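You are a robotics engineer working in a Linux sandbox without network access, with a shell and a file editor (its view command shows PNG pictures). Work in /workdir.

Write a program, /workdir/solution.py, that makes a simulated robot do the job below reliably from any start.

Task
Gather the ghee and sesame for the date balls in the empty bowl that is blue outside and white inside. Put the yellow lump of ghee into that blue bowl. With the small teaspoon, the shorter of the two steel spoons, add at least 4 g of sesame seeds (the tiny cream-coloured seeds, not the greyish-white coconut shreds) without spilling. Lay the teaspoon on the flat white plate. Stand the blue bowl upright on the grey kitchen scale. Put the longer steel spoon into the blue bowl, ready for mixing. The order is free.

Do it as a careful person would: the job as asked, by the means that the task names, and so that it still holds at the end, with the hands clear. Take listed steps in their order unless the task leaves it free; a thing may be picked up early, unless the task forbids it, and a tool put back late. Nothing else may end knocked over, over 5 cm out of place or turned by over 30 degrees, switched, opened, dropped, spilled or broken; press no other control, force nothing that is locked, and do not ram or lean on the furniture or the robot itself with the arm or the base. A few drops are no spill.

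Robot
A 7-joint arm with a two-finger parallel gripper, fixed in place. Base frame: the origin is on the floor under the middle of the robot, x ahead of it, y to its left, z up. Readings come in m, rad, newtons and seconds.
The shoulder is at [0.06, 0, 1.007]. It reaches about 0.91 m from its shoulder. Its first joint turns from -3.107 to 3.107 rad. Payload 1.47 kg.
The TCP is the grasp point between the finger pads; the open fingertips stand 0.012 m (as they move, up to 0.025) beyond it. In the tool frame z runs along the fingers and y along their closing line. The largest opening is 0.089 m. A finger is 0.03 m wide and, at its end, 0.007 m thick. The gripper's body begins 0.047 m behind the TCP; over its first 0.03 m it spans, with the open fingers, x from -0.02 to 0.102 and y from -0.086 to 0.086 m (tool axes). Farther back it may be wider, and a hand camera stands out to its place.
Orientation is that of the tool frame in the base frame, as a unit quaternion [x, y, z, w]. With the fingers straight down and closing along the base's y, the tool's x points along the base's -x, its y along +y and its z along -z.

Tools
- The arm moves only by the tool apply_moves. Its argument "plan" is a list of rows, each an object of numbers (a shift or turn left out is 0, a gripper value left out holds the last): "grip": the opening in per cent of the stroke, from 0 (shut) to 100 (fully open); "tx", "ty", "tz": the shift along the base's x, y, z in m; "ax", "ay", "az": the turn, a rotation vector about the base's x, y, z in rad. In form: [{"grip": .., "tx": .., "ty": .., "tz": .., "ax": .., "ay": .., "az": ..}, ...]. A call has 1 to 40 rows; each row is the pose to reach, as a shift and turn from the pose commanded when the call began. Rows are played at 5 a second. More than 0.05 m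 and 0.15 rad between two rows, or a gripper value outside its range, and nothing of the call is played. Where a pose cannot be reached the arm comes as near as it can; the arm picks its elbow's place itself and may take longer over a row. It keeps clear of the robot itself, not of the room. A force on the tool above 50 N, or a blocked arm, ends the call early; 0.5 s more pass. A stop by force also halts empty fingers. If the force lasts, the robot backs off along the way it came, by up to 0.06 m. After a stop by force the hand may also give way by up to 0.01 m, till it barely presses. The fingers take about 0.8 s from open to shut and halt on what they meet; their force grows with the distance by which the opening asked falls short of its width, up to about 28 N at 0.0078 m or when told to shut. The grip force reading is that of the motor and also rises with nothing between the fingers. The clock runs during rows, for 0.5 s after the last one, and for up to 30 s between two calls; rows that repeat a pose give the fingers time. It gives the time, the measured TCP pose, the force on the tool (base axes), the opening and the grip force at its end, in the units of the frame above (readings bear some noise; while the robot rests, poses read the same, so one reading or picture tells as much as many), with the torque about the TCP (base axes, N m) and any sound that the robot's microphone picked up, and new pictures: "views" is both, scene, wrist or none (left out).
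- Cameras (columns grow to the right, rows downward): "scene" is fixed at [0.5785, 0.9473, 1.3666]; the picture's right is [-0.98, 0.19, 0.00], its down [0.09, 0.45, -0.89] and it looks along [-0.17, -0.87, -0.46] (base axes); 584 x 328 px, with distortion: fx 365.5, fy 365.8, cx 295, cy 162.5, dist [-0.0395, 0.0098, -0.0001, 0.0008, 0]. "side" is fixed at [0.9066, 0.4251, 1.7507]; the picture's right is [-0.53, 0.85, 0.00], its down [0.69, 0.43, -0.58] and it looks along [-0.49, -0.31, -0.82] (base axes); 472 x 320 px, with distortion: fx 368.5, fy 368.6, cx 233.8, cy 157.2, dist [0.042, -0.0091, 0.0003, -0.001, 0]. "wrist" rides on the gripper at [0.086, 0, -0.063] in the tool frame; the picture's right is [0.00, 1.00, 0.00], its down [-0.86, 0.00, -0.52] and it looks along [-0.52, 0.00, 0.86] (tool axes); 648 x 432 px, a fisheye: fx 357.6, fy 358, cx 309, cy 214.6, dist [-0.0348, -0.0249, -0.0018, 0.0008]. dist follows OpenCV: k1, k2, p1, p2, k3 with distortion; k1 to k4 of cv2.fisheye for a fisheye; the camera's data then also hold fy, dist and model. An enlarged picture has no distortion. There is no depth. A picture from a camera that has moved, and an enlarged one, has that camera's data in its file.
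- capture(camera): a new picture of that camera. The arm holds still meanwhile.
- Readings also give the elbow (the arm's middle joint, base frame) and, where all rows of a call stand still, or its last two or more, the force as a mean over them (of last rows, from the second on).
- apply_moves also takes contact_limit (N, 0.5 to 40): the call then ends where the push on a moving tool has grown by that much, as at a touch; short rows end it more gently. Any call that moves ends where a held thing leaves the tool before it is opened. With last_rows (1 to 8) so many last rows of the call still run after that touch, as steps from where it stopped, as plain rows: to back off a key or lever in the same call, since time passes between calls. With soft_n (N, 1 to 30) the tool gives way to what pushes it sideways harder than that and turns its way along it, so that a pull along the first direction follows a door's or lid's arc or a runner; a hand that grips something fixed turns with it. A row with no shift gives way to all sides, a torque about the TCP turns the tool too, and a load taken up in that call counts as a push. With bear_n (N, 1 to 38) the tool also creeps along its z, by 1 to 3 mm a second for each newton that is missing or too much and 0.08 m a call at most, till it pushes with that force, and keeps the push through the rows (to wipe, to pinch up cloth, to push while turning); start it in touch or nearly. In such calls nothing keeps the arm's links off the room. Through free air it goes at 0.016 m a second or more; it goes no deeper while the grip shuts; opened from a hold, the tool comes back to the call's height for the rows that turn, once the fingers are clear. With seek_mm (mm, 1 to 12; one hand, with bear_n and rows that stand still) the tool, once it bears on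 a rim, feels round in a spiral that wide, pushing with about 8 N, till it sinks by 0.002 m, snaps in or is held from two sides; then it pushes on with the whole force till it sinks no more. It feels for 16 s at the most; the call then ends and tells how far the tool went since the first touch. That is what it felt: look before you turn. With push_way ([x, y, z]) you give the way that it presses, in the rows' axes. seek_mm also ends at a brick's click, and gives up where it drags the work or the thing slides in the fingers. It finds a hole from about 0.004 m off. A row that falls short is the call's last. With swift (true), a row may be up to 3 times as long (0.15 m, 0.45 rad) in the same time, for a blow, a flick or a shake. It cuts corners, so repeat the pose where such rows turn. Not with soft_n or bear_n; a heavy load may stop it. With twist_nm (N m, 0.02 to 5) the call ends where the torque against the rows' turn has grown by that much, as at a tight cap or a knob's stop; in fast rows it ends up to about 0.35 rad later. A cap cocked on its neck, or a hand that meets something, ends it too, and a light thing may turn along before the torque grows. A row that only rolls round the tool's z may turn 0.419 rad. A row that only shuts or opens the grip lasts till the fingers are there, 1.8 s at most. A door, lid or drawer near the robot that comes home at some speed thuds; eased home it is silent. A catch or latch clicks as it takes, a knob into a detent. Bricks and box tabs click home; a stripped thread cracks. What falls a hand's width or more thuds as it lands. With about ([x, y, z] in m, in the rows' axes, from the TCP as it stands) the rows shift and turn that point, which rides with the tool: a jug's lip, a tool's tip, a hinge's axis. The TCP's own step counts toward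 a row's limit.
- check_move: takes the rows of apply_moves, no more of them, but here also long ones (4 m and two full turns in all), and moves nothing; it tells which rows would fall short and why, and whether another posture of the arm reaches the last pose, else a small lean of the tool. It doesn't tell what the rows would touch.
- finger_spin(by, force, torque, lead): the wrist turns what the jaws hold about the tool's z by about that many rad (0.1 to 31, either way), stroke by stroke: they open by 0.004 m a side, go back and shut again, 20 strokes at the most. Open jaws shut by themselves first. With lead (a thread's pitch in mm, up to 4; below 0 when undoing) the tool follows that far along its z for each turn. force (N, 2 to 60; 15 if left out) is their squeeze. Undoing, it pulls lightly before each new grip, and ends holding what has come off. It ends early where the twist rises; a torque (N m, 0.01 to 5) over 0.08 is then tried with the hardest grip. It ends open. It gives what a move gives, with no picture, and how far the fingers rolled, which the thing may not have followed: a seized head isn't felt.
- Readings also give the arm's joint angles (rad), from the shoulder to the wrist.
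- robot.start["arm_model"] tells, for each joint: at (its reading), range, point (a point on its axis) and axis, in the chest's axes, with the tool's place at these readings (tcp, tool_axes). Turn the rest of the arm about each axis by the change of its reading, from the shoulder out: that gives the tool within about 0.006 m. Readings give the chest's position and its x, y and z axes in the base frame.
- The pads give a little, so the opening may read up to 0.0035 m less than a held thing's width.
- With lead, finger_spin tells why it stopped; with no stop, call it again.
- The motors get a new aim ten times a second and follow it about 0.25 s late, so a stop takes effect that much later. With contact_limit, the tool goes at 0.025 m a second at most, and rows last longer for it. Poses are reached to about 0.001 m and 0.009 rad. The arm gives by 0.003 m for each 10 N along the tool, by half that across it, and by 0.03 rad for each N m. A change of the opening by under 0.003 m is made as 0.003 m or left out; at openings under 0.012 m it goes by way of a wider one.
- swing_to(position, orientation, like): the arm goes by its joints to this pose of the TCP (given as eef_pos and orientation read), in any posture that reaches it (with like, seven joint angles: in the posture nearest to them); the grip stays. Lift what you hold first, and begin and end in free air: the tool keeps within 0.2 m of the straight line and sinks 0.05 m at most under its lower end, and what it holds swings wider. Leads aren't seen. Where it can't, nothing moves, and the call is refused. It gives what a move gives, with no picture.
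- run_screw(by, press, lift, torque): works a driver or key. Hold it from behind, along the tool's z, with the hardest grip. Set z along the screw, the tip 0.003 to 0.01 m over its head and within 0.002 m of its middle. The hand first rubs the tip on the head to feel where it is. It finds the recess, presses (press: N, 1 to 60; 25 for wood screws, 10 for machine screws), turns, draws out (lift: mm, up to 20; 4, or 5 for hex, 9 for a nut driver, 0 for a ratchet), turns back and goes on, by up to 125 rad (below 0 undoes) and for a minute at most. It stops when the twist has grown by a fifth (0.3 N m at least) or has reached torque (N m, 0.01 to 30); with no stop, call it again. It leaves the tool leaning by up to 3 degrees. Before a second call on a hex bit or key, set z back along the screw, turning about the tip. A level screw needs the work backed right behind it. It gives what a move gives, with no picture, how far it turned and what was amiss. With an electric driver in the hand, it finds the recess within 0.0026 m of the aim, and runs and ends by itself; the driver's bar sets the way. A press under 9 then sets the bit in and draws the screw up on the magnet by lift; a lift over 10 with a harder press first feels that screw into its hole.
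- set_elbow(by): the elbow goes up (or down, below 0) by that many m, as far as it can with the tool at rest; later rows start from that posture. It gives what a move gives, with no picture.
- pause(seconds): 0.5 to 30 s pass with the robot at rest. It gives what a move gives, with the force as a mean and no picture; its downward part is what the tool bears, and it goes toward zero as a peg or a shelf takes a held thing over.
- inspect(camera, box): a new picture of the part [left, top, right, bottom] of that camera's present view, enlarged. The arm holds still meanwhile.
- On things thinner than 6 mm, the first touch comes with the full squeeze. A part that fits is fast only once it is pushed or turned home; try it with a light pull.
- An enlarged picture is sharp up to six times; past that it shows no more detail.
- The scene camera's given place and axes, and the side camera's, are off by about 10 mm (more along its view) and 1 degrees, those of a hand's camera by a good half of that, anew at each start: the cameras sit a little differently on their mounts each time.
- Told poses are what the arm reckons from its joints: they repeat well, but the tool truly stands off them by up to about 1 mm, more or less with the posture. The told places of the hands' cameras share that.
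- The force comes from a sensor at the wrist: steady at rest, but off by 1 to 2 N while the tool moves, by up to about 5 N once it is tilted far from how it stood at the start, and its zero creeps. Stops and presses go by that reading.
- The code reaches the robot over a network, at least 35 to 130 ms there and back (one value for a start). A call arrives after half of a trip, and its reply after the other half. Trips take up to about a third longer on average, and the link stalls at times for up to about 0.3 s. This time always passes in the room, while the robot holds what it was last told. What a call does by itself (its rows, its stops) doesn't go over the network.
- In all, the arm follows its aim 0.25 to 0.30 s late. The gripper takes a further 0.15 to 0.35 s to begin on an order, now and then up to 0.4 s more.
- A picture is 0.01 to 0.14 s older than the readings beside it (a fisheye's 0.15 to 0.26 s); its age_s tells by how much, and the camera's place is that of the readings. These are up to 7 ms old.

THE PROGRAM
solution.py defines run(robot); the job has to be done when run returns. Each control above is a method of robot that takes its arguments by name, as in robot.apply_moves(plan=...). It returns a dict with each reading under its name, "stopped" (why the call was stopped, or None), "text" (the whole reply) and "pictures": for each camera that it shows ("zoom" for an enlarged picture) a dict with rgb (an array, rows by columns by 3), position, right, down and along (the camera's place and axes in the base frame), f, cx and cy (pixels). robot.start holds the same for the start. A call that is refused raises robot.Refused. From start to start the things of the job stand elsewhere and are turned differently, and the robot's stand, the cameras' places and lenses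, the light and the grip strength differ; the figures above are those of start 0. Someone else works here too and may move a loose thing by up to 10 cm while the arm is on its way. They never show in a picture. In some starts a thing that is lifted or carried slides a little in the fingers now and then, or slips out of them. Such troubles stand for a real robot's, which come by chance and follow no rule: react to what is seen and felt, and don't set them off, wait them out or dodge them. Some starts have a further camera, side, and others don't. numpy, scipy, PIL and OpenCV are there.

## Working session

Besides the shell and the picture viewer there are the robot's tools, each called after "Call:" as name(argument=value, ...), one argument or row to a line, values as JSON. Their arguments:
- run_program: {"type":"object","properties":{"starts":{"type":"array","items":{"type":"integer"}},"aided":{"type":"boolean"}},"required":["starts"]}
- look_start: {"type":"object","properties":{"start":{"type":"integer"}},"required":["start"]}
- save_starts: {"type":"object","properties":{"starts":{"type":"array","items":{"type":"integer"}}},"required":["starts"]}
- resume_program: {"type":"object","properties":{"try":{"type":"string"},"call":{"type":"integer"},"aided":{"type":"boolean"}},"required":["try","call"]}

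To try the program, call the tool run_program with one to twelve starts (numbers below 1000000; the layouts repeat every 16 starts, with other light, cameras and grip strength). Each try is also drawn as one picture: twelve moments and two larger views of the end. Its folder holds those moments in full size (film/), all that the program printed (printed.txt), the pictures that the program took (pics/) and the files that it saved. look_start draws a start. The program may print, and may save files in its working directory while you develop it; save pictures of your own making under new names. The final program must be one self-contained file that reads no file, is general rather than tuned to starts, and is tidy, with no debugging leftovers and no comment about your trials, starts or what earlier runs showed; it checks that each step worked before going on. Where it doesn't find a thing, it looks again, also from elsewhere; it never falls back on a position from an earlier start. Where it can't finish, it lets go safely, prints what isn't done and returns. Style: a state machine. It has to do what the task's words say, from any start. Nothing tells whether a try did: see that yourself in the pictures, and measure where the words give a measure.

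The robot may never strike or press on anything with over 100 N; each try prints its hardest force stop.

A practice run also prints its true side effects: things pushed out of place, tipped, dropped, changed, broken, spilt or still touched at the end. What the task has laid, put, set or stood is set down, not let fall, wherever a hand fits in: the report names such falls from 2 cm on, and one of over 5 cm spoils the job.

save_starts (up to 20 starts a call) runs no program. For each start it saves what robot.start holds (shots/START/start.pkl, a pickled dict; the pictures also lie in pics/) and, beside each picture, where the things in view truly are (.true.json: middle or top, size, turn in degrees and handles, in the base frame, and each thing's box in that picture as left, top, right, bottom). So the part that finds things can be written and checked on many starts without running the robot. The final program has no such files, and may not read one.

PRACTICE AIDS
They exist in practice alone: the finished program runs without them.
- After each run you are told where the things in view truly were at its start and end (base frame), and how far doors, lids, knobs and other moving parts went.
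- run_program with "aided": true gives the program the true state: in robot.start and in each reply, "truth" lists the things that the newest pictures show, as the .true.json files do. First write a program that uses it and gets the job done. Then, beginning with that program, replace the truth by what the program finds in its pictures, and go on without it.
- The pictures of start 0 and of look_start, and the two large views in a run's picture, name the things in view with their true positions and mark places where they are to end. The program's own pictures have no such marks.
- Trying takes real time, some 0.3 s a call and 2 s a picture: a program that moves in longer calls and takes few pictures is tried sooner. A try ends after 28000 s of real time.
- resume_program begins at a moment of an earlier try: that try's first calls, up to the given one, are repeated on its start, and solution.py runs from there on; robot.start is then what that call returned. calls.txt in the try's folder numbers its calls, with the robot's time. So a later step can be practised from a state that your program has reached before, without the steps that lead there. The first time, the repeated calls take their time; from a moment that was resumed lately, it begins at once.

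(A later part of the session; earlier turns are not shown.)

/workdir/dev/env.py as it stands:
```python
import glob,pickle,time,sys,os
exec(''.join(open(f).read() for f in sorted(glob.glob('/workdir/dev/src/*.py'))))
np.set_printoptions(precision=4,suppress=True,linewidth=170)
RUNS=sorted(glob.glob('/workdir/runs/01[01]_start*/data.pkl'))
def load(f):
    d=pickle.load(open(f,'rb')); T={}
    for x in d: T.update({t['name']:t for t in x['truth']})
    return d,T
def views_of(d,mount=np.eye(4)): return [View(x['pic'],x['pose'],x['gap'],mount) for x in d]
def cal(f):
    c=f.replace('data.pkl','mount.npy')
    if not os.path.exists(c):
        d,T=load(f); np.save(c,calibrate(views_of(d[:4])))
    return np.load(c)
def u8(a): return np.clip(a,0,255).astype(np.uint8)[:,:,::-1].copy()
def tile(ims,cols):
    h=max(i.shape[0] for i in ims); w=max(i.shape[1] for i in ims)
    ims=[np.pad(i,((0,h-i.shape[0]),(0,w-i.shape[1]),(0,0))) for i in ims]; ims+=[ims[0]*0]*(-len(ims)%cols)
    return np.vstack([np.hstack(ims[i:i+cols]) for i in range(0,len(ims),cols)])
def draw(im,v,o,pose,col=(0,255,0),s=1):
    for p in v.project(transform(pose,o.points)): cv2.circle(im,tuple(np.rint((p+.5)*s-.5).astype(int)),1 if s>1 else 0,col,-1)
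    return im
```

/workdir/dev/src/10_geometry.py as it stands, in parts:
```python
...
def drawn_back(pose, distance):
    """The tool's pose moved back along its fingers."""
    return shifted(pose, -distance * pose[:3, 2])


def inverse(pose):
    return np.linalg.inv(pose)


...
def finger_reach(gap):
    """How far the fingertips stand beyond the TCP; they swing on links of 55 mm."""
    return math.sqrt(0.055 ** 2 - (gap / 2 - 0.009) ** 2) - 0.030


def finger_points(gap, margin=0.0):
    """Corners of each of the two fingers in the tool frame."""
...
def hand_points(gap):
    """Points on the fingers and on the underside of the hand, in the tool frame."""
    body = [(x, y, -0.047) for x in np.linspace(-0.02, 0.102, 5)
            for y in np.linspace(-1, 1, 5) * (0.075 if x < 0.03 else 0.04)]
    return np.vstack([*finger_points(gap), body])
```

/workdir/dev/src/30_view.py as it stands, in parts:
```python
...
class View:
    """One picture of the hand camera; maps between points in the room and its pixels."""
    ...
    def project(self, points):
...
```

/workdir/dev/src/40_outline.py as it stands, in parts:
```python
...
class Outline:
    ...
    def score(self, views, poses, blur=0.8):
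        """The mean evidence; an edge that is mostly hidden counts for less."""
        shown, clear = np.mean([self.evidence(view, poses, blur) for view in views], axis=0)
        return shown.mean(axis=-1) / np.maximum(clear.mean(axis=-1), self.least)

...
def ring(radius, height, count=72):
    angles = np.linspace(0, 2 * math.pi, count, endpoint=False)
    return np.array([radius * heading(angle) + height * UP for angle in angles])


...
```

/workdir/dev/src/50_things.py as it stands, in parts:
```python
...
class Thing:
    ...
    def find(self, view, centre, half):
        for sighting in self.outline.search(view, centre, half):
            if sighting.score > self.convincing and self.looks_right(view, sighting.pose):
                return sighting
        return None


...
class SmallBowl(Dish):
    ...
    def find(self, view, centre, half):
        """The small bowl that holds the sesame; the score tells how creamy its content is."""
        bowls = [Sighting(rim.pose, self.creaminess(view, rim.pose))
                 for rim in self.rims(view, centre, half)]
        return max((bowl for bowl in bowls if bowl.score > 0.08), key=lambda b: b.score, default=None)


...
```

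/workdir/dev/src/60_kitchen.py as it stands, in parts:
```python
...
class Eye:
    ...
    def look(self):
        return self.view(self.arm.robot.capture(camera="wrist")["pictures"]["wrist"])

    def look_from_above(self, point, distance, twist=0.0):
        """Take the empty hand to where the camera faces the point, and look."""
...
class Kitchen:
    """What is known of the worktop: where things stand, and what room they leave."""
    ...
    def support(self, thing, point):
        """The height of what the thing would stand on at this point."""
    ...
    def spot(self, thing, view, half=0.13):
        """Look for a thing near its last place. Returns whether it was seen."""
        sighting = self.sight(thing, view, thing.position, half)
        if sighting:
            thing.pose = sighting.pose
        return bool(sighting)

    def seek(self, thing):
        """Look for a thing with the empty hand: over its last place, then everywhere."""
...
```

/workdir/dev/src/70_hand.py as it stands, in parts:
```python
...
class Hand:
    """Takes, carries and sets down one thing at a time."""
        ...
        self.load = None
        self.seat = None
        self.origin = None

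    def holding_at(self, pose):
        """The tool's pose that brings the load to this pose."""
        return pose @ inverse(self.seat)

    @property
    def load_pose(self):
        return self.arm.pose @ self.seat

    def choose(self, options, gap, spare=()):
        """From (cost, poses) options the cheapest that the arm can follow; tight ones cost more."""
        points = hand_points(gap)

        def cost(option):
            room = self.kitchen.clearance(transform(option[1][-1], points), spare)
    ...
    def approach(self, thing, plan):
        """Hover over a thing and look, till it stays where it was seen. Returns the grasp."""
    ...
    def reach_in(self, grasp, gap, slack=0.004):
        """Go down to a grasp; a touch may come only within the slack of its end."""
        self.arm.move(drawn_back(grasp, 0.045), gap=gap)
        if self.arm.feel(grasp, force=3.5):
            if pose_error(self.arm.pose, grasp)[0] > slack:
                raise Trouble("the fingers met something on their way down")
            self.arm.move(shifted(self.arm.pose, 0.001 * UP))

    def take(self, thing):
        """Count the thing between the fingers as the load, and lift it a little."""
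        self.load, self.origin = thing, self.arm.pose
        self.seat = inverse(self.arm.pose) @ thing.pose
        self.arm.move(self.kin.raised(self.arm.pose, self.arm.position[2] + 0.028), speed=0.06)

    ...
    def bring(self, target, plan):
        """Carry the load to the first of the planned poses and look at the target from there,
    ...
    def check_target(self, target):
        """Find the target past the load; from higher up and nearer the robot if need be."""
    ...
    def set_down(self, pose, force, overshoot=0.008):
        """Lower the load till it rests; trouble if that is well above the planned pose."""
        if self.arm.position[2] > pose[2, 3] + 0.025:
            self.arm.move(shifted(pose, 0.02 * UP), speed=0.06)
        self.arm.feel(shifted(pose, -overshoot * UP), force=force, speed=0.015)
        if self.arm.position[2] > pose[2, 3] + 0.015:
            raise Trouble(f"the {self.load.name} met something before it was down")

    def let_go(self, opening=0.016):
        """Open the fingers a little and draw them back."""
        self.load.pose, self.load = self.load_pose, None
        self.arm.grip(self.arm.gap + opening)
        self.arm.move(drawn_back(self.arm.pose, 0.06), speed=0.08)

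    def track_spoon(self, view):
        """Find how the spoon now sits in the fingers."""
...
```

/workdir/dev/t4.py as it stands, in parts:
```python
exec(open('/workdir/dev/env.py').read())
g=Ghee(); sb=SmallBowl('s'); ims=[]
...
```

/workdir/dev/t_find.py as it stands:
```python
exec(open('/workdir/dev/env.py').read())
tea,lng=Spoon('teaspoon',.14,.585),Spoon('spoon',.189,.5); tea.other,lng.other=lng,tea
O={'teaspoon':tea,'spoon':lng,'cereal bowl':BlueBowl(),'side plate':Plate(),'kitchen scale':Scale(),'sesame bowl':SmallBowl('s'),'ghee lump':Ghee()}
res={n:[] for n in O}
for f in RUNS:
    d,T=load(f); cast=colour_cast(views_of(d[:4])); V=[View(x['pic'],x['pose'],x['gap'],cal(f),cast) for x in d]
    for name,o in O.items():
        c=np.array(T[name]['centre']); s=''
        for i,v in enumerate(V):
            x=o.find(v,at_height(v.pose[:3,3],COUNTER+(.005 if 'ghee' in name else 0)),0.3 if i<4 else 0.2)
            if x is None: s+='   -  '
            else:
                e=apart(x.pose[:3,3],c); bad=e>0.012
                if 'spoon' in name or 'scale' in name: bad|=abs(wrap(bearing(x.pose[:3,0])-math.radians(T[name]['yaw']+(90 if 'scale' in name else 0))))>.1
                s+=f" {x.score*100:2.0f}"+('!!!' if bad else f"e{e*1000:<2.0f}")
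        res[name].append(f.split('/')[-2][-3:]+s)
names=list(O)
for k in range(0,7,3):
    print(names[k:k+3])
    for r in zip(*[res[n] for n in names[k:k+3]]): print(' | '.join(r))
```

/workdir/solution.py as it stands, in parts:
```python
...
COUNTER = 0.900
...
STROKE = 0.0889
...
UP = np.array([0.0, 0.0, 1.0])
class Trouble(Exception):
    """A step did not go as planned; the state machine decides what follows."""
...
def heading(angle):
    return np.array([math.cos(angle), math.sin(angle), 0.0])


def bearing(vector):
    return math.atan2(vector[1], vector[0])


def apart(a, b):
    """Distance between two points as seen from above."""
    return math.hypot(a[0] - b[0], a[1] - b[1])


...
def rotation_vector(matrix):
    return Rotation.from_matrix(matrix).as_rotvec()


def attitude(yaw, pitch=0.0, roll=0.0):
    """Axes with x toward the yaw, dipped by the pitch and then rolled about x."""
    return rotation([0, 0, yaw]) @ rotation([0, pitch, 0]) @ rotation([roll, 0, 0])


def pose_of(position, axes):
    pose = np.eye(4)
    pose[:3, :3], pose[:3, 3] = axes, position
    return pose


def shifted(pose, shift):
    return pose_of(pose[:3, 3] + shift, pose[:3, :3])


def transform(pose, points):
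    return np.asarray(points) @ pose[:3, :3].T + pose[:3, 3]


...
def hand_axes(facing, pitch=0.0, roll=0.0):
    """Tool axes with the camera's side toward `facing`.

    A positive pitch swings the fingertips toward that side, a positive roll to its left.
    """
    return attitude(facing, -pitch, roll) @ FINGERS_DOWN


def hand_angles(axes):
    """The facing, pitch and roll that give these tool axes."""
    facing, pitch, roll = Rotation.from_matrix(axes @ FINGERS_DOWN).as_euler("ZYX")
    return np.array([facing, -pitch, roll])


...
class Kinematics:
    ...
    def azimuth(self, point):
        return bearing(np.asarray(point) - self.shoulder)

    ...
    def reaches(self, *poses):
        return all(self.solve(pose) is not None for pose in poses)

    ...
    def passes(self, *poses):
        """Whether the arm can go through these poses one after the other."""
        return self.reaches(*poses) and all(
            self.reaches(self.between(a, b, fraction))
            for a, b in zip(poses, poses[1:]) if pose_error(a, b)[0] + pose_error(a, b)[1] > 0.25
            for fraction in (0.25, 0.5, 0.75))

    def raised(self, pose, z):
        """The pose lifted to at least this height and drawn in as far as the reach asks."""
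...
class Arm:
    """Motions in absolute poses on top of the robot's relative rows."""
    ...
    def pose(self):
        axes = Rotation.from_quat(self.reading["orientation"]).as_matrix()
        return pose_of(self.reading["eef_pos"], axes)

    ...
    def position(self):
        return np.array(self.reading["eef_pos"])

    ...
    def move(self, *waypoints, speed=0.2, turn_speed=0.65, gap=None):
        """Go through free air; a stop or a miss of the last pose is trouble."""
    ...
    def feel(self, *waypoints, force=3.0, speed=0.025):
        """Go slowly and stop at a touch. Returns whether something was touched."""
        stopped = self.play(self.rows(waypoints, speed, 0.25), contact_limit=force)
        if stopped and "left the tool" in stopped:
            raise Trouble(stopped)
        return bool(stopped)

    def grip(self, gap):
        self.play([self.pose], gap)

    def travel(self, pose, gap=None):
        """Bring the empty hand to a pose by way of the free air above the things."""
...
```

```bash
cd /workdir && cat > dev/src/80_job.py <<'E'
# ---------------------------------------------------------------- the job

class Job:
    """The state machine. A state is a method that does one step and returns the next state."""

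    TRIES = 6
    SEEDS_WANTED = 6.0
    PINCH_GAP = 0.026

    # Places of the teaspoon's tip: along its heading from the bowl's middle, height over the
    # seeds or over the blue bowl's foot, and the dip of the spoon in degrees.
    OVER_SEEDS = (0.024, 0.032, -4)
    DIP = ((-0.018, 0.022, 40), (-0.018, 0.006, 40))
    DIG = ((0.002, -0.014, 38), (0.018, -0.018, 30), (0.028, -0.010, 22), (0.028, 0.002, 13),
           (0.026, 0.017, 3), OVER_SEEDS)
    POUR = ((0.015, 0.095, -4), (0.020, 0.055, 35), (0.000, 0.062, 65))

    def __init__(self, robot):
        self.robot = robot
        self.arm = Arm(robot)
        self.kin = self.arm.kin
        self.eye = Eye(self.arm)
        self.kitchen = Kitchen(self.eye)
        self.hand = Hand(self.arm, self.eye, self.kitchen)
        self.goals = {
            "the ghee in the blue bowl": self.take_ghee,
            "the sesame in the blue bowl": self.take_teaspoon,
            "the teaspoon on the plate": self.take_teaspoon,
            "the blue bowl on the scale": self.take_bowl,
            "the long spoon in the blue bowl": self.take_long_spoon}
        self.goal, self.done, self.tries = None, set(), Counter()
        self.seeds_poured, self.seeds_on_spoon, self.scoops = 0.0, 0.0, 0

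    def run(self):
        state = self.survey
        while state:
            try:
                state = state()
            except (Trouble, self.robot.Refused) as trouble:
                print(f"Trouble in {state.__name__}: {trouble}")
                state = self.recover
        missing = [goal for goal in self.goals if goal not in self.done]
        print("Not done: " + "; ".join(missing) if missing else "The job is done.")

    # -------- choosing and recovering

    def survey(self):
        self.kitchen.survey()
        return self.choose

    def choose(self):
        for goal, state in self.goals.items():
            if goal not in self.done and self.tries[goal] < self.TRIES:
                self.goal = goal
                self.tries[goal] += 1
                return state
        return self.withdraw

    def achieve(self):
        self.done.add(self.goal)
        return self.choose

    def recover(self):
        return None

    def withdraw(self):
        self.arm.travel(self.kin.raised(self.arm.pose, COUNTER + 0.3))

    def known(self, *things):
        for thing in things:
            if thing.pose is None:
                self.kitchen.seek(thing)

    # -------- the ghee

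    def take_ghee(self):
        ghee, hand = self.kitchen.ghee, self.hand
        self.known(self.kitchen.bowl)

        def plan():
            options = []
            for twist, pitch in itertools.product(np.linspace(-1.5, 1.5, 7), (0, 0.25)):
                axes = hand_axes(self.kin.azimuth(ghee.position) + twist, pitch)
                grasp = drawn_back(pose_of(ghee.position + 0.012 * UP, axes), 0.016)
                options.append((0.2 * abs(twist) + 2 * pitch, [drawn_back(grasp, 0.09), grasp]))
            return hand.choose(options, STROKE, [self.kitchen.plate])

        hand.reach_in(hand.approach(ghee, plan), 0.08)
        for gap in np.arange(0.0666, 0.025, -0.0032):
            self.arm.grip(gap)
            if self.arm.squeeze > 2.7:
                break
        else:
            raise Trouble("the fingers found no ghee")
        hand.take(ghee)
        if not ghee.find(self.eye.look(), hand.load_pose[:3, 3], 0.014):
            raise Trouble("the ghee did not come up")
        return self.put_ghee

    def put_ghee(self):
        bowl, ghee, hand = self.kitchen.bowl, self.kitchen.ghee, self.hand

        def plan():
            options = []
            for twist in np.linspace(-1.5, 1.5, 7):
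                facing = self.kin.azimuth(bowl.position) + twist
                place = bowl.position + 0.016 * heading(facing) + (bowl.floor + 0.003) * UP
                down = hand.facing(facing, place)
                options.append((abs(twist), [shifted(down, (bowl.height + 0.004) * UP), down]))
            return hand.choose(options, self.arm.gap, [bowl])

        hand.set_down(hand.bring(bowl, plan)[-1], force=2.0)
        hand.let_go()
        self.arm.move(drawn_back(self.arm.pose, 0.05), gap=STROKE)
        if not self.kitchen.spot(ghee, self.eye.look(), 0.06) or apart(ghee.position, bowl.position) > 0.04:
            raise Trouble("the ghee is not in the bowl")
        return self.achieve

    # -------- the spoons

    def spoon_grasps(self, spoon):
        """Pinches of a spoon's handle: whether the camera is on the head's side, pitch, roll, poses."""
        point = transform(spoon.pose, spoon.grip)
        floor = self.kitchen.support(spoon, point)
        fingers = np.vstack(finger_points(self.PINCH_GAP))
        for head_side, pitch, roll in itertools.product(
                (True, False), (0, 0.15, -0.15, 0.3, -0.3, 0.42, -0.42), (0, 0.18, -0.18, 0.33, -0.33)):
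            axes = hand_axes(bearing(spoon.pose[:3, 0]) + (0 if head_side else math.pi), pitch, roll)
            grasp = drawn_back(pose_of(point, axes), finger_reach(self.PINCH_GAP) - 0.010)
            sunk = floor - 0.002 - transform(grasp, fingers)[:, 2].min()
            grasp = drawn_back(grasp, max(sunk, 0))
            yield head_side, pitch, roll, [drawn_back(grasp, 0.07), grasp]

    def take_spoon(self, spoon, plan):
        self.hand.reach_in(self.hand.approach(spoon, plan), self.PINCH_GAP, slack=0.007)
        self.arm.grip(0)
        if not 0.0012 < self.arm.gap < 0.016:
            raise Trouble(f"the fingers missed the {spoon.name}")
        self.hand.take(spoon)
        if not self.hand.track_spoon(self.eye.look()):
            raise Trouble(f"the {spoon.name} does not show between the fingers")

    def take_teaspoon(self):
        spoon = self.kitchen.teaspoon
        self.known(self.kitchen.sesame, self.kitchen.bowl, self.kitchen.plate)

        def plan():
            options = [(abs(pitch - 0.15) + 3 * abs(roll) if head_side and pitch > 0.1 and not roll
                        else 0.5 + abs(pitch) + 3 * abs(roll), poses)
                       for head_side, pitch, roll, poses in self.spoon_grasps(spoon)]
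            return self.hand.choose(options, self.PINCH_GAP, [self.kitchen.plate])

        self.take_spoon(spoon, plan)
        return self.scoop if self.needs_seeds() and self.held_for_scooping() else self.lay_teaspoon

    def needs_seeds(self):
        return self.goal == "the sesame in the blue bowl"

    def held_for_scooping(self):
        """Whether the spoon's hollow faces the camera and the hand stands as scooping needs."""
        facing, pitch, roll = hand_angles(self.hand.seat[:3, :3].T)
        return abs(facing) < 0.3 and 0.03 < pitch < 0.55 and abs(roll) < 0.25 and self.arm.gap > 0.004

    def spoon_path(self, centre, yaw, places):
        """The tool's poses that take the tip of the held spoon through these places."""
        poses = []
        for along, height, dip in places:
            axes = attitude(yaw, math.radians(dip))
            tip = centre + along * heading(yaw) + height * UP
            poses.append(self.hand.holding_at(pose_of(tip - axes @ self.hand.load.tip, axes)))
        return poses

    def scooping_path(self):
        """Scoops run across the line from the robot, each in a lane of its own."""
        sesame, options = self.kitchen.sesame, []
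        lane = (0.0, -0.011, 0.011)[self.scoops % 3]
        for twist in (-1.5, -1.35, -1.65, -1.2, -1.8, 1.5, 1.35, 1.65, 1.2, 1.8):
            yaw = self.kin.azimuth(sesame.position) + twist
            centre = sesame.position + lane * heading(yaw + math.pi / 2) + sesame.SEED_LEVEL * UP
            path = self.spoon_path(centre, yaw, (self.OVER_SEEDS, *self.DIP, *self.DIG))
            options.append((0.01 * len(options), path))
        return self.hand.choose(options, self.arm.gap, [sesame])

    def scoop(self):
        self.hand.bring(self.kitchen.sesame, self.scooping_path)
        if not (self.hand.track_spoon(self.eye.look()) and self.held_for_scooping()):
            return self.lay_teaspoon
        path = self.scooping_path()
        self.scoops += 1
        self.arm.move(*path[1:3], speed=0.07, turn_speed=0.5)
        if self.arm.feel(*path[3:], force=9.0, speed=0.02):
            raise Trouble("the teaspoon met something hard")
        self.seeds_on_spoon = self.weigh_spoonful()
        return self.pour

    def weigh_spoonful(self):
        return 2.0

    def pour(self):
        bowl, ghee, hand = self.kitchen.bowl, self.kitchen.ghee, self.hand
        yaw = bearing(hand.load_pose[:3, 0])

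        def plan():
            free_side = bowl.position - ghee.position
            centre = bowl.position + 0.012 * heading(bearing(free_side))
            return hand.choose([(abs(turn), self.spoon_path(centre, yaw + turn, self.POUR))
                                for turn in np.linspace(-0.9, 0.9, 7)], self.arm.gap, [bowl])

        self.arm.move(self.kin.raised(self.arm.pose, plan()[0][2, 3]), plan()[0], speed=0.06, turn_speed=0.25)
        hand.check_target(bowl)
        path = plan()
        self.arm.move(*path, speed=0.04, turn_speed=0.4)
        self.arm.move(*path[1::-1], speed=0.1)
        self.seeds_poured += self.seeds_on_spoon
        self.seeds_on_spoon = 0.0
        if self.seeds_poured < self.SEEDS_WANTED:
            return self.scoop
        self.done.add(self.goal)
        self.goal = "the teaspoon on the plate"
        return self.lay_teaspoon

    def lay_teaspoon(self):
        """Lay it across the line from the robot: from there it can be taken for scooping, too."""
        plate, spoon, hand = self.kitchen.plate, self.kitchen.teaspoon, self.hand

        def plan():
            options = []
            for twist, roll in itertools.product(np.linspace(-2.4, 2.4, 13), (0, 0.3, -0.3, 0.8, -0.8)):
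                axes = attitude(self.kin.azimuth(plate.position) + twist, 0, roll)
                down = hand.holding_at(pose_of(plate.position + (plate.floor + 0.001) * UP, axes))
                lean = math.acos(-down[2, 2])
                options.append((abs(twist + 1.6) + 2 * abs(roll) + 10 * max(lean - 0.55, 0),
                                [shifted(down, 0.04 * UP), down]))
            return hand.choose(options, self.arm.gap, [plate])

        hand.set_down(hand.bring(plate, plan)[-1], force=2.5)
        hand.let_go()
        self.arm.grip(STROKE)
        if not self.kitchen.spot(spoon, self.eye.look(), 0.06) or apart(spoon.position, plate.position) > 0.035:
            raise Trouble("the teaspoon is not on the plate")
        return self.choose if self.needs_seeds() else self.achieve

    # -------- the bowl

    def take_bowl(self):
        bowl, hand = self.kitchen.bowl, self.hand
        self.known(self.kitchen.scale)

        def plan():
            options = []
            for swing, side in itertools.product(np.linspace(-2, 2, 11), (1, -1)):
                spoke = self.kin.azimuth(bowl.position) + math.pi + swing
                rim = bowl.position + (bowl.radius - 0.0015) * heading(spoke) + bowl.height * UP
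                grasp = drawn_back(pose_of(rim, hand_axes(spoke + side * math.pi / 2, 0, 0.31 * side)), -0.004)
                options.append((abs(swing) + 0.1 * side, [drawn_back(grasp, 0.085), grasp]))
            return hand.choose(options, 0.03, [bowl])

        hand.reach_in(hand.approach(bowl, plan), 0.03)
        unloaded = self.arm.reading["ft_force"][2]
        self.arm.grip(0)
        if not 0.003 < self.arm.gap < 0.022:
            raise Trouble("the fingers missed the bowl's rim")
        hand.take(bowl)
        if self.arm.reading["ft_force"][2] > unloaded - 1.2:
            raise Trouble("the bowl did not come up")
        return self.put_bowl

    def put_bowl(self):
        bowl, scale, hand = self.kitchen.bowl, self.kitchen.scale, self.hand

        def plan():
            pan, options = transform(scale.pose, scale.PAN), []
            spoke = bearing(self.arm.position - hand.load_pose[:3, 3])
            for swing in np.linspace(-1, 1, 9):
                turn = self.kin.azimuth(pan) + math.pi + swing - spoke
                down = hand.holding_at(pose_of(pan, attitude(bearing(hand.load_pose[:3, 0]) + turn)))
                options.append((abs(swing), [shifted(down, 0.025 * UP), down]))
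            return hand.choose(options, self.arm.gap, [bowl, scale])

        hand.set_down(hand.bring(scale, plan)[-1], force=3.0)
        hand.let_go()
        self.kitchen.seek(bowl)
        if apart(bowl.position, transform(scale.pose, scale.PAN)) > 0.03:
            raise Trouble("the bowl is not on the middle of the scale")
        return self.achieve

    # -------- the long spoon

    def mixing_places(self, seat):
        """Ways to lean the long spoon in the bowl, its tip low on one side, its handle over the rim."""
        bowl, spoon, options = self.kitchen.bowl, self.kitchen.long_spoon, []
        for swing, roll in itertools.product(np.linspace(-2.0, 2.0, 11), (0, 0.25, -0.25)):
            yaw = self.kin.azimuth(bowl.position) + math.pi + swing
            axes = attitude(yaw, 0.48, roll)
            tip = bowl.position + 0.04 * heading(yaw) + 0.018 * UP
            down = pose_of(tip - axes @ spoon.tip, axes) @ inverse(seat)
            body = transform(down, hand_points(self.PINCH_GAP)[-25:])
            if body[:, 2].min() > bowl.position[2] + bowl.height + 0.012:
                options.append((0.3 * abs(swing) + 2 * abs(roll), [shifted(down, 0.064 * UP), down]))
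        return options

    def take_long_spoon(self):
        spoon = self.kitchen.long_spoon
        self.known(self.kitchen.bowl)

        def plan():
            options = []
            grasps = sorted(self.spoon_grasps(spoon), key=lambda g: abs(g[1]) + 3 * abs(g[2]) + 0.3 * g[0])
            for head_side, pitch, roll, poses in grasps:
                if len(options) < 4 and self.kin.passes(*poses) and any(
                        self.kin.reaches(*place) for _, place in self.mixing_places(inverse(poses[-1]) @ spoon.pose)):
                    options.append((0.1 * len(options), poses))
            return self.hand.choose(options, self.PINCH_GAP)

        self.take_spoon(spoon, plan)
        return self.put_long_spoon

    def put_long_spoon(self):
        bowl, spoon, hand = self.kitchen.bowl, self.kitchen.long_spoon, self.hand
        down = hand.bring(bowl, lambda: hand.choose(self.mixing_places(hand.seat), self.arm.gap, [bowl]))[-1]
        hand.set_down(down, force=2.0, overshoot=0.004)
        hand.let_go(0.012)
        self.eye.look_from_above(bowl.position, 0.3)
        return self.achieve


def run(robot):
    Job(robot).run()
E
python3 - <<'E'
s=open('/workdir/dev/src/70_hand.py').read()
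s=s.replace('''    @property
    def load_pose''','''    def facing(self, facing, place):
        """The tool's pose that brings the load to a place, turned only about the vertical."""
        axes = attitude(facing - hand_angles(self.arm.pose[:3, :3])[0]) @ self.load_pose[:3, :3]
        return self.holding_at(pose_of(place, axes))

    @property
    def load_pose''')
open('/workdir/dev/src/70_hand.py','w').write(s)
E
cat > dev/hooks.py <<'E'


# ---- development hooks (not part of the final program)
import pickle, traceback, time
LOG = dict(views=[], state='', truth={})
NAMES = {'plate': 'side plate', 'blue bowl': 'cereal bowl', 'scale': 'kitchen scale', 'ghee': 'ghee lump', 'sesame': 'sesame bowl', 'teaspoon': 'teaspoon', 'long spoon': 'spoon'}
def dlog(*a):
    with open('log.txt', 'a') as f: print(*a, file=f)
def f3(v): return np.round(np.asarray(v, float), 3).tolist()
class Spy:
    def __init__(s, robot): s.r = robot; s.start = robot.start; s.Refused = robot.Refused; s.job = None
    def __getattr__(s, name):
        def call(**kw):
            rep = getattr(s.r, name)(**kw)
            if 'truth' in rep and rep.get('pictures'): LOG['truth'] = {t['name']: t for t in rep['truth']}
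            if name in ('capture', 'inspect'):
                j = s.job; pic = list(rep['pictures'].values())[0]
                LOG['views'].append(dict(tag=LOG['state'], kind=name, pic=pic, truth=rep.get('truth'), pose=j.arm.pose, gap=j.arm.gap, mount=j.eye.mount, cast=j.eye.cast,
                                         load=j.hand.load and j.hand.load.name, seat=j.hand.seat))
                dlog('   pic', len(LOG['views']) - 1, name)
            else:
                dlog('  ', name, len(kw.get('plan', [])), 't', rep['time_s'], 'p', f3(rep['eef_pos']), 'F', rep['ft_force'], 'gap', rep['finger_gap'], 'gf', rep['grip_force'], 'q7', rep['joint angles'][6], 'q3', rep['joint angles'][2], (rep['stopped'] or '')[:90])
            return rep
        return call
def versus(name, pose, lift=0):
    t = LOG['truth'].get(NAMES.get(name))
    if not t: return ''
    c = np.array(t['centre']); mid = transform(pose, [0, 0, lift])
    return f"err {f3(mid - c)} yaw {math.degrees(bearing(pose[:3, 0])):.0f}/{t.get('yaw')} tilt {math.degrees(math.acos(min(1, pose[2, 2]))):.0f}/{t.get('tilt')}"
MID = {'plate': .01, 'blue bowl': .034, 'scale': .009, 'ghee': .014, 'sesame': .025, 'teaspoon': .007, 'long spoon': .009}
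_sight = Kitchen.sight
def sight(self, thing, view, point, half):
    s = _sight(self, thing, view, point, half)
    if s or half < 0.25: dlog('   sight', thing.name, s and (round(s.score, 2), f3(s.pose[:3, 3])), versus(thing.name, s.pose, MID[thing.name]) if s else '')
    return s
Kitchen.sight = sight
_track = Hand.track_spoon
def track(self, view):
    old = self.seat; ok = _track(self, view)
    d = inverse(old) @ self.seat
    dlog('   track', ok, round(float(self.load.held_outline.score([view], self.load_pose)), 2), 'moved', f3(transform(d, self.load.grip) - self.load.grip), f3(rotation_vector(d[:3, :3])), 'angles', f3(hand_angles(self.seat[:3, :3].T)), versus(self.load.name, self.load_pose, MID[self.load.name]))
    return ok
Hand.track_spoon = track
def _state(name):
    fn = getattr(Job, name)
    def state(self):
        LOG['state'] = name; dlog(name, self.arm.reading['time_s'])
        try: return fn(self)
        except Trouble as t: dlog('TROUBLE', t); raise
    state.__name__ = name; setattr(Job, name, state)
for _n in [n for n in vars(Job) if n.startswith(('take_', 'put_', 'lay_')) and n != 'take_spoon' or n in ('survey', 'scoop', 'pour', 'recover', 'withdraw', 'check')]: _state(_n)
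def zoom_at(job, points, pad=6):
    v = job.eye.look(); p = v.project(points); lo, hi = p.min(0) - pad, p.max(0) + pad
    c, r = (lo + hi) / 2, (hi - lo).max() / 2
    return job.robot.inspect(camera='wrist', box=[int(max(0, c[0] - r)), int(max(0, c[1] - r)), int(min(648, c[0] + r)), int(min(432, c[1] + r))])
def read_scale(job):
    k = job.kitchen; LOG['state'] = 'display'
    P = transform(k.scale.pose, [-0.085, 0, 0.018])
    job.eye.look_from_above(P - 0.03 * k.scale.pose[:3, 0], 0.3)
    rep = zoom_at(job, P + ring(0.045, 0)); cv2.imwrite('display.png', cv2.resize(rep['pictures']['zoom']['rgb'][:, :, ::-1], (160, 160), interpolation=cv2.INTER_AREA))
def run(robot):
    spy = Spy(robot); job = spy.job = Job(spy)
    try:
        setup(job); job.run()
        if job.hand.load is None: read_scale(job)
    except Exception: print(traceback.format_exc())
    pickle.dump(LOG['views'], open('views.pkl', 'wb'))
    print('tries', list(job.tries.values()), 'scoops', job.scoops, 'seeds', round(job.seeds_poured, 1))
E
cat > dev/setup.py <<'E'
def setup(job):
    def weigh():
        zoom_at(job, transform(job.hand.load_pose, job.hand.load.outline.points[job.hand.load.outline.points[:, 0] > 0.02])); return 2.0
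    job.weigh_spoonful = weigh
E
cat > dev/build.sh <<'E'
cd /workdir; if [ "$1" = final ]; then cat dev/src/*.py > solution.py; else cat dev/src/*.py dev/hooks.py dev/setup.py > solution.py; fi; python3 -m pyflakes solution.py 2>/dev/null; python3 -c "import ast;ast.parse(open('solution.py').read())"
E
bash dev/build.sh; python3 dev/t_find.py | tail -15
```

```text
['ghee lump']
100 92e2  92e1    -     -     -     -     -   93e2    -     -  
101 94e2  94e1    -     -     -     -     -   94e2    -     -  
102 92e1  93e2    -     -     -     -   96e3  94e0    -     -  
104 94e1  93e1    -     -     -     -   85e2  93e2    -     -  
105 90e2  95e0    -     -     -     -     -   93e1    -     -  
106 87e2  91e0  96e4    -     -     -     -   90e1    -     -  
107 94e3  94e2    -     -     -     -     -   94e3    -     -  
108 88e1  91e1  91e2    -     -     -     -   92e1    -     -  
109 90e3  95e2  51!!!   -     -     -     -   94e3    -     -  
110 89e1  90e1    -     -     -     -   85e2  90e0    -     -  
111 89e3  91e2    -     -     -     -   99e4  91e2    -     -  
112 89e1  93e1  91e2    -     -     -     -   92e1    -     -  
113 90e3  93e2  61e12   -     -     -     -   91e2    -     -  
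114 95e2  96e1    -     -     -     -   98e3  96e5    -     -  
```

Call:
run_program(
  starts=[107],
  aided=true,
)

```text
start 107: the program ran to its end; ended at 88 s after 51 calls; force stops 0; side effects: teaspoon is still touched; picture: runs/012_start107/film.png
truly, at the start (base frame, m): ghee lump middle [0.284, 0.354, 0.919]; cereal bowl middle [0.511, 0.125, 0.934], turned 140.0 degrees; teaspoon middle [0.449, 0.499, 0.907], turned 49.0 degrees; sesame bowl middle [0.653, 0.249, 0.925], turned -45.0 degrees; side plate middle [0.283, 0.354, 0.91], turned -45.0 degrees; kitchen scale pan top [0.39, 0.632, 0.918], turned -41.0 degrees; spoon middle [0.67, 0.007, 0.909], turned 149.0 degrees; kitchen scale tare button middle [0.363, 0.518, 0.919], slid to -0.0 (shut 0.0, open 0.002); walnut piece middle [0.539, 0.354, 0.932], turned -19.0 degrees; kitchen scale middle [0.378, 0.619, 0.909], turned -41.0 degrees; walnut piece middle [0.544, 0.338, 0.929], turned -42.0 degrees; walnut piece middle [0.557, 0.353, 0.927], turned -20.0 degrees; walnut half middle [0.561, 0.325, 0.933], turned -46.0 degrees; walnut half middle [0.562, 0.307, 0.93], turned -54.0 degrees; walnut piece middle [0.579, 0.375, 0.931], turned -45.0 degrees; walnut piece middle [0.578, 0.341, 0.929], turned -52.0 degrees
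truly, at the end (base frame, m): ghee lump middle [0.527, 0.127, 0.921]; cereal bowl middle [0.511, 0.125, 0.934], turned 140.0 degrees; teaspoon middle [0.632, 0.228, 1.026], turned 29.0 degrees; sesame bowl middle [0.653, 0.249, 0.925], turned -45.0 degrees; side plate middle [0.283, 0.354, 0.91], turned -45.0 degrees; kitchen scale pan top [0.39, 0.632, 0.918], turned -41.0 degrees; spoon middle [0.67, 0.007, 0.909], turned 149.0 degrees; walnut piece middle [0.611, 0.315, 0.935], turned -64.0 degrees; walnut piece middle [0.593, 0.301, 0.926], turned -44.0 degrees; walnut piece middle [0.599, 0.309, 0.929], turned -34.0 degrees; walnut piece middle [0.582, 0.298, 0.927], turned -21.0 degrees; walnut piece middle [0.605, 0.323, 0.935], turned -31.0 degrees; walnut half middle [0.585, 0.316, 0.932], turned -54.0 degrees; walnut piece middle [0.619, 0.332, 0.937], turned -36.0 degrees; walnut half middle [0.562, 0.307, 0.93], turned -54.0 degrees; walnut half middle [0.605, 0.324, 0.928], turned 129.0 degrees
truly, parts that move: kitchen scale tare button slides from 0 (shut) to 2 (open) mm: -0 at the start, -0 to -0 on the way, -0 at the end
Trouble in scoop: the arm fell short of its aim
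Not done: the sesame in the blue bowl; the teaspoon on the plate; the blue bowl on the scale; the long spoon in the blue bowl
tries [1, 1] scoops 1 seeds 0.0
```

```bash
cd /workdir && cut -c1-190 runs/012_start107/log.txt | grep -v "pic " | tail -62; tail -3 runs/012_start107/calls.txt | cut -c1-600
```

```text
   swing_to 0 t 16.7 p [0.569, -0.026, 1.221] F [-0.4, 0.1, -0.2] gap 0.0888 gf 0.0 q7 -0.003 q3 -0.002 
   apply_moves 4 t 18.1 p [0.569, -0.026, 1.221] F [-0.2, 0.2, -0.5] gap 0.0888 gf 0.0 q7 -0.002 q3 0.0 
   sight plate (0.85, [0.282, 0.354, 0.9]) err [-0.001, -0.0, 0.0] yaw 0/-45.0 tilt 0/0
   sight plate (0.79, [0.281, 0.354, 0.9]) err [-0.002, -0.0, 0.0] yaw 0/-45.0 tilt 0/0
   sight plate (0.9, [0.281, 0.353, 0.9]) err [-0.002, -0.001, 0.0] yaw 0/-45.0 tilt 0/0
   sight scale (0.83, [0.378, 0.62, 0.9]) 
   sight blue bowl (0.86, [0.51, 0.125, 0.9]) err [-0.001, 0.0, 0.0] yaw 0/140.0 tilt 0/0
   sight blue bowl (0.87, [0.51, 0.125, 0.9]) err [-0.001, 0.0, 0.0] yaw 0/140.0 tilt 0/0
   sight blue bowl (0.86, [0.511, 0.125, 0.9]) err [-0.0, -0.0, 0.0] yaw 0/140.0 tilt 0/0
   sight sesame (np.float32(0.3), [0.652, 0.249, 0.9]) err [-0.001, -0.0, 0.0] yaw 0/-45.0 tilt 0/0
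   sight sesame (np.float32(0.32), [0.652, 0.249, 0.9]) err [-0.001, -0.0, 0.0] yaw 0/-45.0 tilt 0/0
   sight sesame (np.float32(0.35), [0.652, 0.249, 0.9]) err [-0.001, -0.0, 0.0] yaw 0/-45.0 tilt 0/0
   sight ghee (np.float64(0.94), [0.281, 0.354, 0.905]) err [-0.003, 0.0, 0.0] yaw 0/None tilt 0/None
   sight ghee (np.float64(0.94), [0.282, 0.354, 0.905]) err [-0.002, -0.0, 0.0] yaw 0/None tilt 0/None
   sight teaspoon (0.64, [0.447, 0.499, 0.9]) err [-0.002, -0.0, 0.0] yaw 49/49.0 tilt 0/0
   sight teaspoon (0.64, [0.448, 0.499, 0.9]) err [-0.001, 0.0, 0.0] yaw 50/49.0 tilt 0/0
   sight long spoon (0.68, [0.671, 0.007, 0.9]) err [0.001, 0.0, 0.0] yaw 149/149.0 tilt 0/0
   sight long spoon (0.7, [0.67, 0.007, 0.9]) err [-0.0, 0.0, 0.0] yaw 149/149.0 tilt 0/0
take_ghee 18.1
   swing_to 0 t 25.6 p [0.28, 0.354, 1.09] F [-0.1, 0.0, -0.3] gap 0.0888 gf 0.0 q7 -0.009 q3 0.038 
   apply_moves 5 t 27.2 p [0.281, 0.354, 1.022] F [-0.6, 0.0, -0.1] gap 0.0888 gf 0.2 q7 -0.009 q3 0.049 
   sight ghee (np.float64(0.92), [0.282, 0.354, 0.905]) err [-0.002, -0.0, 0.0] yaw 0/None tilt 0/None
   apply_moves 5 t 28.9 p [0.282, 0.354, 0.978] F [-0.1, 0.4, 0.1] gap 0.0801 gf 0.1 q7 -0.007 q3 0.052 
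   apply_moves 12 t 32.1 p [0.282, 0.354, 0.933] F [-0.4, 0.3, -0.2] gap 0.0801 gf 0.1 q7 -0.016 q3 0.059 
   apply_moves 2 t 33.5 p [0.282, 0.354, 0.933] F [-0.1, 0.2, -0.3] gap 0.0669 gf 0.1 q7 -0.007 q3 0.063 
   apply_moves 2 t 34.5 p [0.282, 0.354, 0.933] F [-0.1, 0.2, -0.5] gap 0.0627 gf 0.1 q7 -0.007 q3 0.063 
   apply_moves 2 t 36.1 p [0.282, 0.354, 0.933] F [0.0, 0.3, -0.2] gap 0.0599 gf 0.0 q7 -0.007 q3 0.063 
   apply_moves 2 t 37.6 p [0.282, 0.354, 0.933] F [-0.1, 0.3, -0.2] gap 0.0568 gf 0.3 q7 -0.007 q3 0.063 
   apply_moves 2 t 39.0 p [0.282, 0.354, 0.933] F [0.2, -0.1, 0.2] gap 0.0529 gf 2.6 q7 -0.007 q3 0.063 
   apply_moves 2 t 40.4 p [0.282, 0.354, 0.933] F [0.2, 0.0, 0.1] gap 0.0507 gf 3.5 q7 -0.007 q3 0.063 
   apply_moves 6 t 42.3 p [0.282, 0.354, 0.961] F [-0.4, 0.1, -0.8] gap 0.0507 gf 1.9 q7 -0.009 q3 0.066 
put_ghee 42.3
   apply_moves 20 t 47.2 p [0.526, 0.129, 1.012] F [0.0, 0.5, -0.8] gap 0.0507 gf 2.4 q7 -0.009 q3 -0.279 
   sight blue bowl (0.7, [0.51, 0.125, 0.9]) err [-0.001, 0.0, 0.0] yaw 0/140.0 tilt 0/0
   apply_moves 8 t 49.5 p [0.525, 0.13, 0.961] F [-0.2, 0.4, -1.0] gap 0.0507 gf 2.1 q7 -0.014 q3 -0.272 
   apply_moves 12 t 52.1 p [0.526, 0.13, 0.94] F [-0.6, 0.1, 0.0] gap 0.0507 gf 2.3 q7 -0.01 q3 -0.271 stopped in row 10: the force on the tool changed by as much as was asked; the commanded
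   apply_moves 2 t 53.7 p [0.526, 0.129, 0.941] F [-1.0, -0.4, 1.4] gap 0.0669 gf 0.0 q7 -0.01 q3 -0.271 
   apply_moves 7 t 55.8 p [0.526, 0.13, 1.001] F [-0.1, 0.1, -0.6] gap 0.0669 gf 0.0 q7 0.002 q3 -0.262 
   apply_moves 5 t 57.4 p [0.526, 0.13, 1.051] F [0.0, -0.1, -0.5] gap 0.0888 gf 0.0 q7 0.003 q3 -0.257 
   sight ghee (np.float64(0.94), [0.526, 0.128, 0.909]) err [-0.001, 0.001, 0.002] yaw 0/None tilt 0/None
take_teaspoon 57.4
   apply_moves 3 t 58.7 p [0.526, 0.13, 1.09] F [0.2, 0.6, -0.6] gap 0.0888 gf 0.1 q7 0.002 q3 -0.251 
   swing_to 0 t 59.9 p [0.431, 0.481, 1.09] F [-0.1, 0.9, -0.4] gap 0.0888 gf 0.1 q7 0.058 q3 0.021 
   apply_moves 6 t 61.7 p [0.432, 0.48, 0.994] F [-0.1, 0.4, -0.1] gap 0.0888 gf 0.1 q7 0.054 q3 0.03 
   sight teaspoon (0.67, [0.447, 0.498, 0.9]) err [-0.002, -0.001, 0.0] yaw 49/49.0 tilt 0/0
   apply_moves 4 t 63.9 p [0.434, 0.482, 0.969] F [-0.2, 0.5, -0.5] gap 0.026 gf 0.1 q7 0.08 q3 0.03 
   apply_moves 11 t 66.8 p [0.438, 0.486, 0.927] F [-0.2, 0.1, 0.0] gap 0.026 gf 0.1 q7 0.072 q3 0.033 stopped in row 11: the force on the tool changed by as much as was asked; the commanded
   apply_moves 4 t 68.2 p [0.438, 0.486, 0.928] F [-0.2, 0.0, -0.3] gap 0.026 gf 0.1 q7 0.072 q3 0.033 
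   apply_moves 2 t 69.8 p [0.438, 0.486, 0.928] F [-0.1, -0.1, -0.2] gap 0.0076 gf 27.9 q7 0.073 q3 0.033 
   apply_moves 6 t 71.6 p [0.438, 0.486, 0.957] F [-0.5, -0.1, -0.7] gap 0.0076 gf 27.9 q7 0.068 q3 0.038 
   track True 0.6 moved [-0.0, -0.0, -0.0] [0.007, -0.005, -0.01] angles [0.013, 0.146, -0.008] err [-0.003, -0.002, -0.001] yaw 49/49.0 tilt 1/0
scoop 71.6
   apply_moves 27 t 78.0 p [0.624, 0.304, 0.985] F [-0.1, -0.2, -0.3] gap 0.0076 gf 27.3 q7 1.625 q3 -0.225 
   sight sesame None 
   apply_moves 8 t 80.4 p [0.597, 0.289, 1.03] F [0.1, 0.1, -0.6] gap 0.0076 gf 27.8 q7 1.623 q3 -0.23 
   sight sesame None 
   apply_moves 8 t 82.7 p [0.571, 0.275, 1.075] F [0.2, 0.0, -0.6] gap 0.0076 gf 27.7 q7 1.621 q3 -0.234 
   sight sesame (np.float32(0.45), [0.652, 0.248, 0.9]) err [-0.001, -0.001, 0.0] yaw 0/-45.0 tilt 0/0
   track True 0.45 moved [0.0, -0.0, -0.0] [0.1, 0.003, -0.017] angles [0.044, 0.147, -0.109] err [-0.001, 0.003, -0.0] yaw -64/-62.0 tilt 7/4
   apply_moves 36 t 87.7 p [0.623, 0.225, 1.052] F [0.2, 0.2, -0.8] gap 0.0076 gf 27.9 q7 -0.14 q3 -0.023 
TROUBLE the arm fell short of its aim
recover 87.7
49 82.8 s capture
50 83.0 s capture
51 87.7 s apply_moves
```

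```bash
cd /workdir && cat >> dev/env.py <<'E'
def loadv(run):
    D=pickle.load(open(glob.glob(f'/workdir/runs/{run}*/views.pkl')[0],'rb'))
    for x in D:
        x['view']=View(x['pic'],x['pose'],x['gap'],x['mount'],x['cast']); x['T']={t['name']:t for t in x['truth'] or []}
    return D
def kitchen():
    return Kitchen(None)
def thing_of(k,name): return {t.name:t for t in (k.plate,k.bowl,k.scale,k.ghee,k.sesame,k.teaspoon,k.long_spoon)}[name]
E
cat > dev/show.py <<'E'
exec(open('/workdir/dev/env.py').read())
D=loadv(sys.argv[1]); cols=int(sys.argv[2]); s=float(sys.argv[3]); k=kitchen(); ims=[]
print([(i,x['tag']) for i,x in enumerate(D)] if len(sys.argv)<5 else '')
for i in map(int,sys.argv[4:]):
    x=D[i]; v=x['view']; im=u8(v.rgb*(0.6+0.4*v.clear[...,None]))
    if x['load'] and 'spoon' in x['load']: draw(im,v,thing_of(k,x['load']).held_outline,x['pose']@x['seat'])
    im=cv2.resize(im,None,fx=s*432/im.shape[0],fy=s*432/im.shape[0],interpolation=cv2.INTER_AREA); cv2.putText(im,f"{i} {x['tag']}",(4,14),0,.45,(0,255,0),1); ims.append(im)
if ims: cv2.imwrite('/workdir/v/m.jpg',tile(ims,cols))
E
python3 dev/show.py 012_start107 4 0.6 4 5 6 7 8 9 10 12
```

```text
(no output)
```

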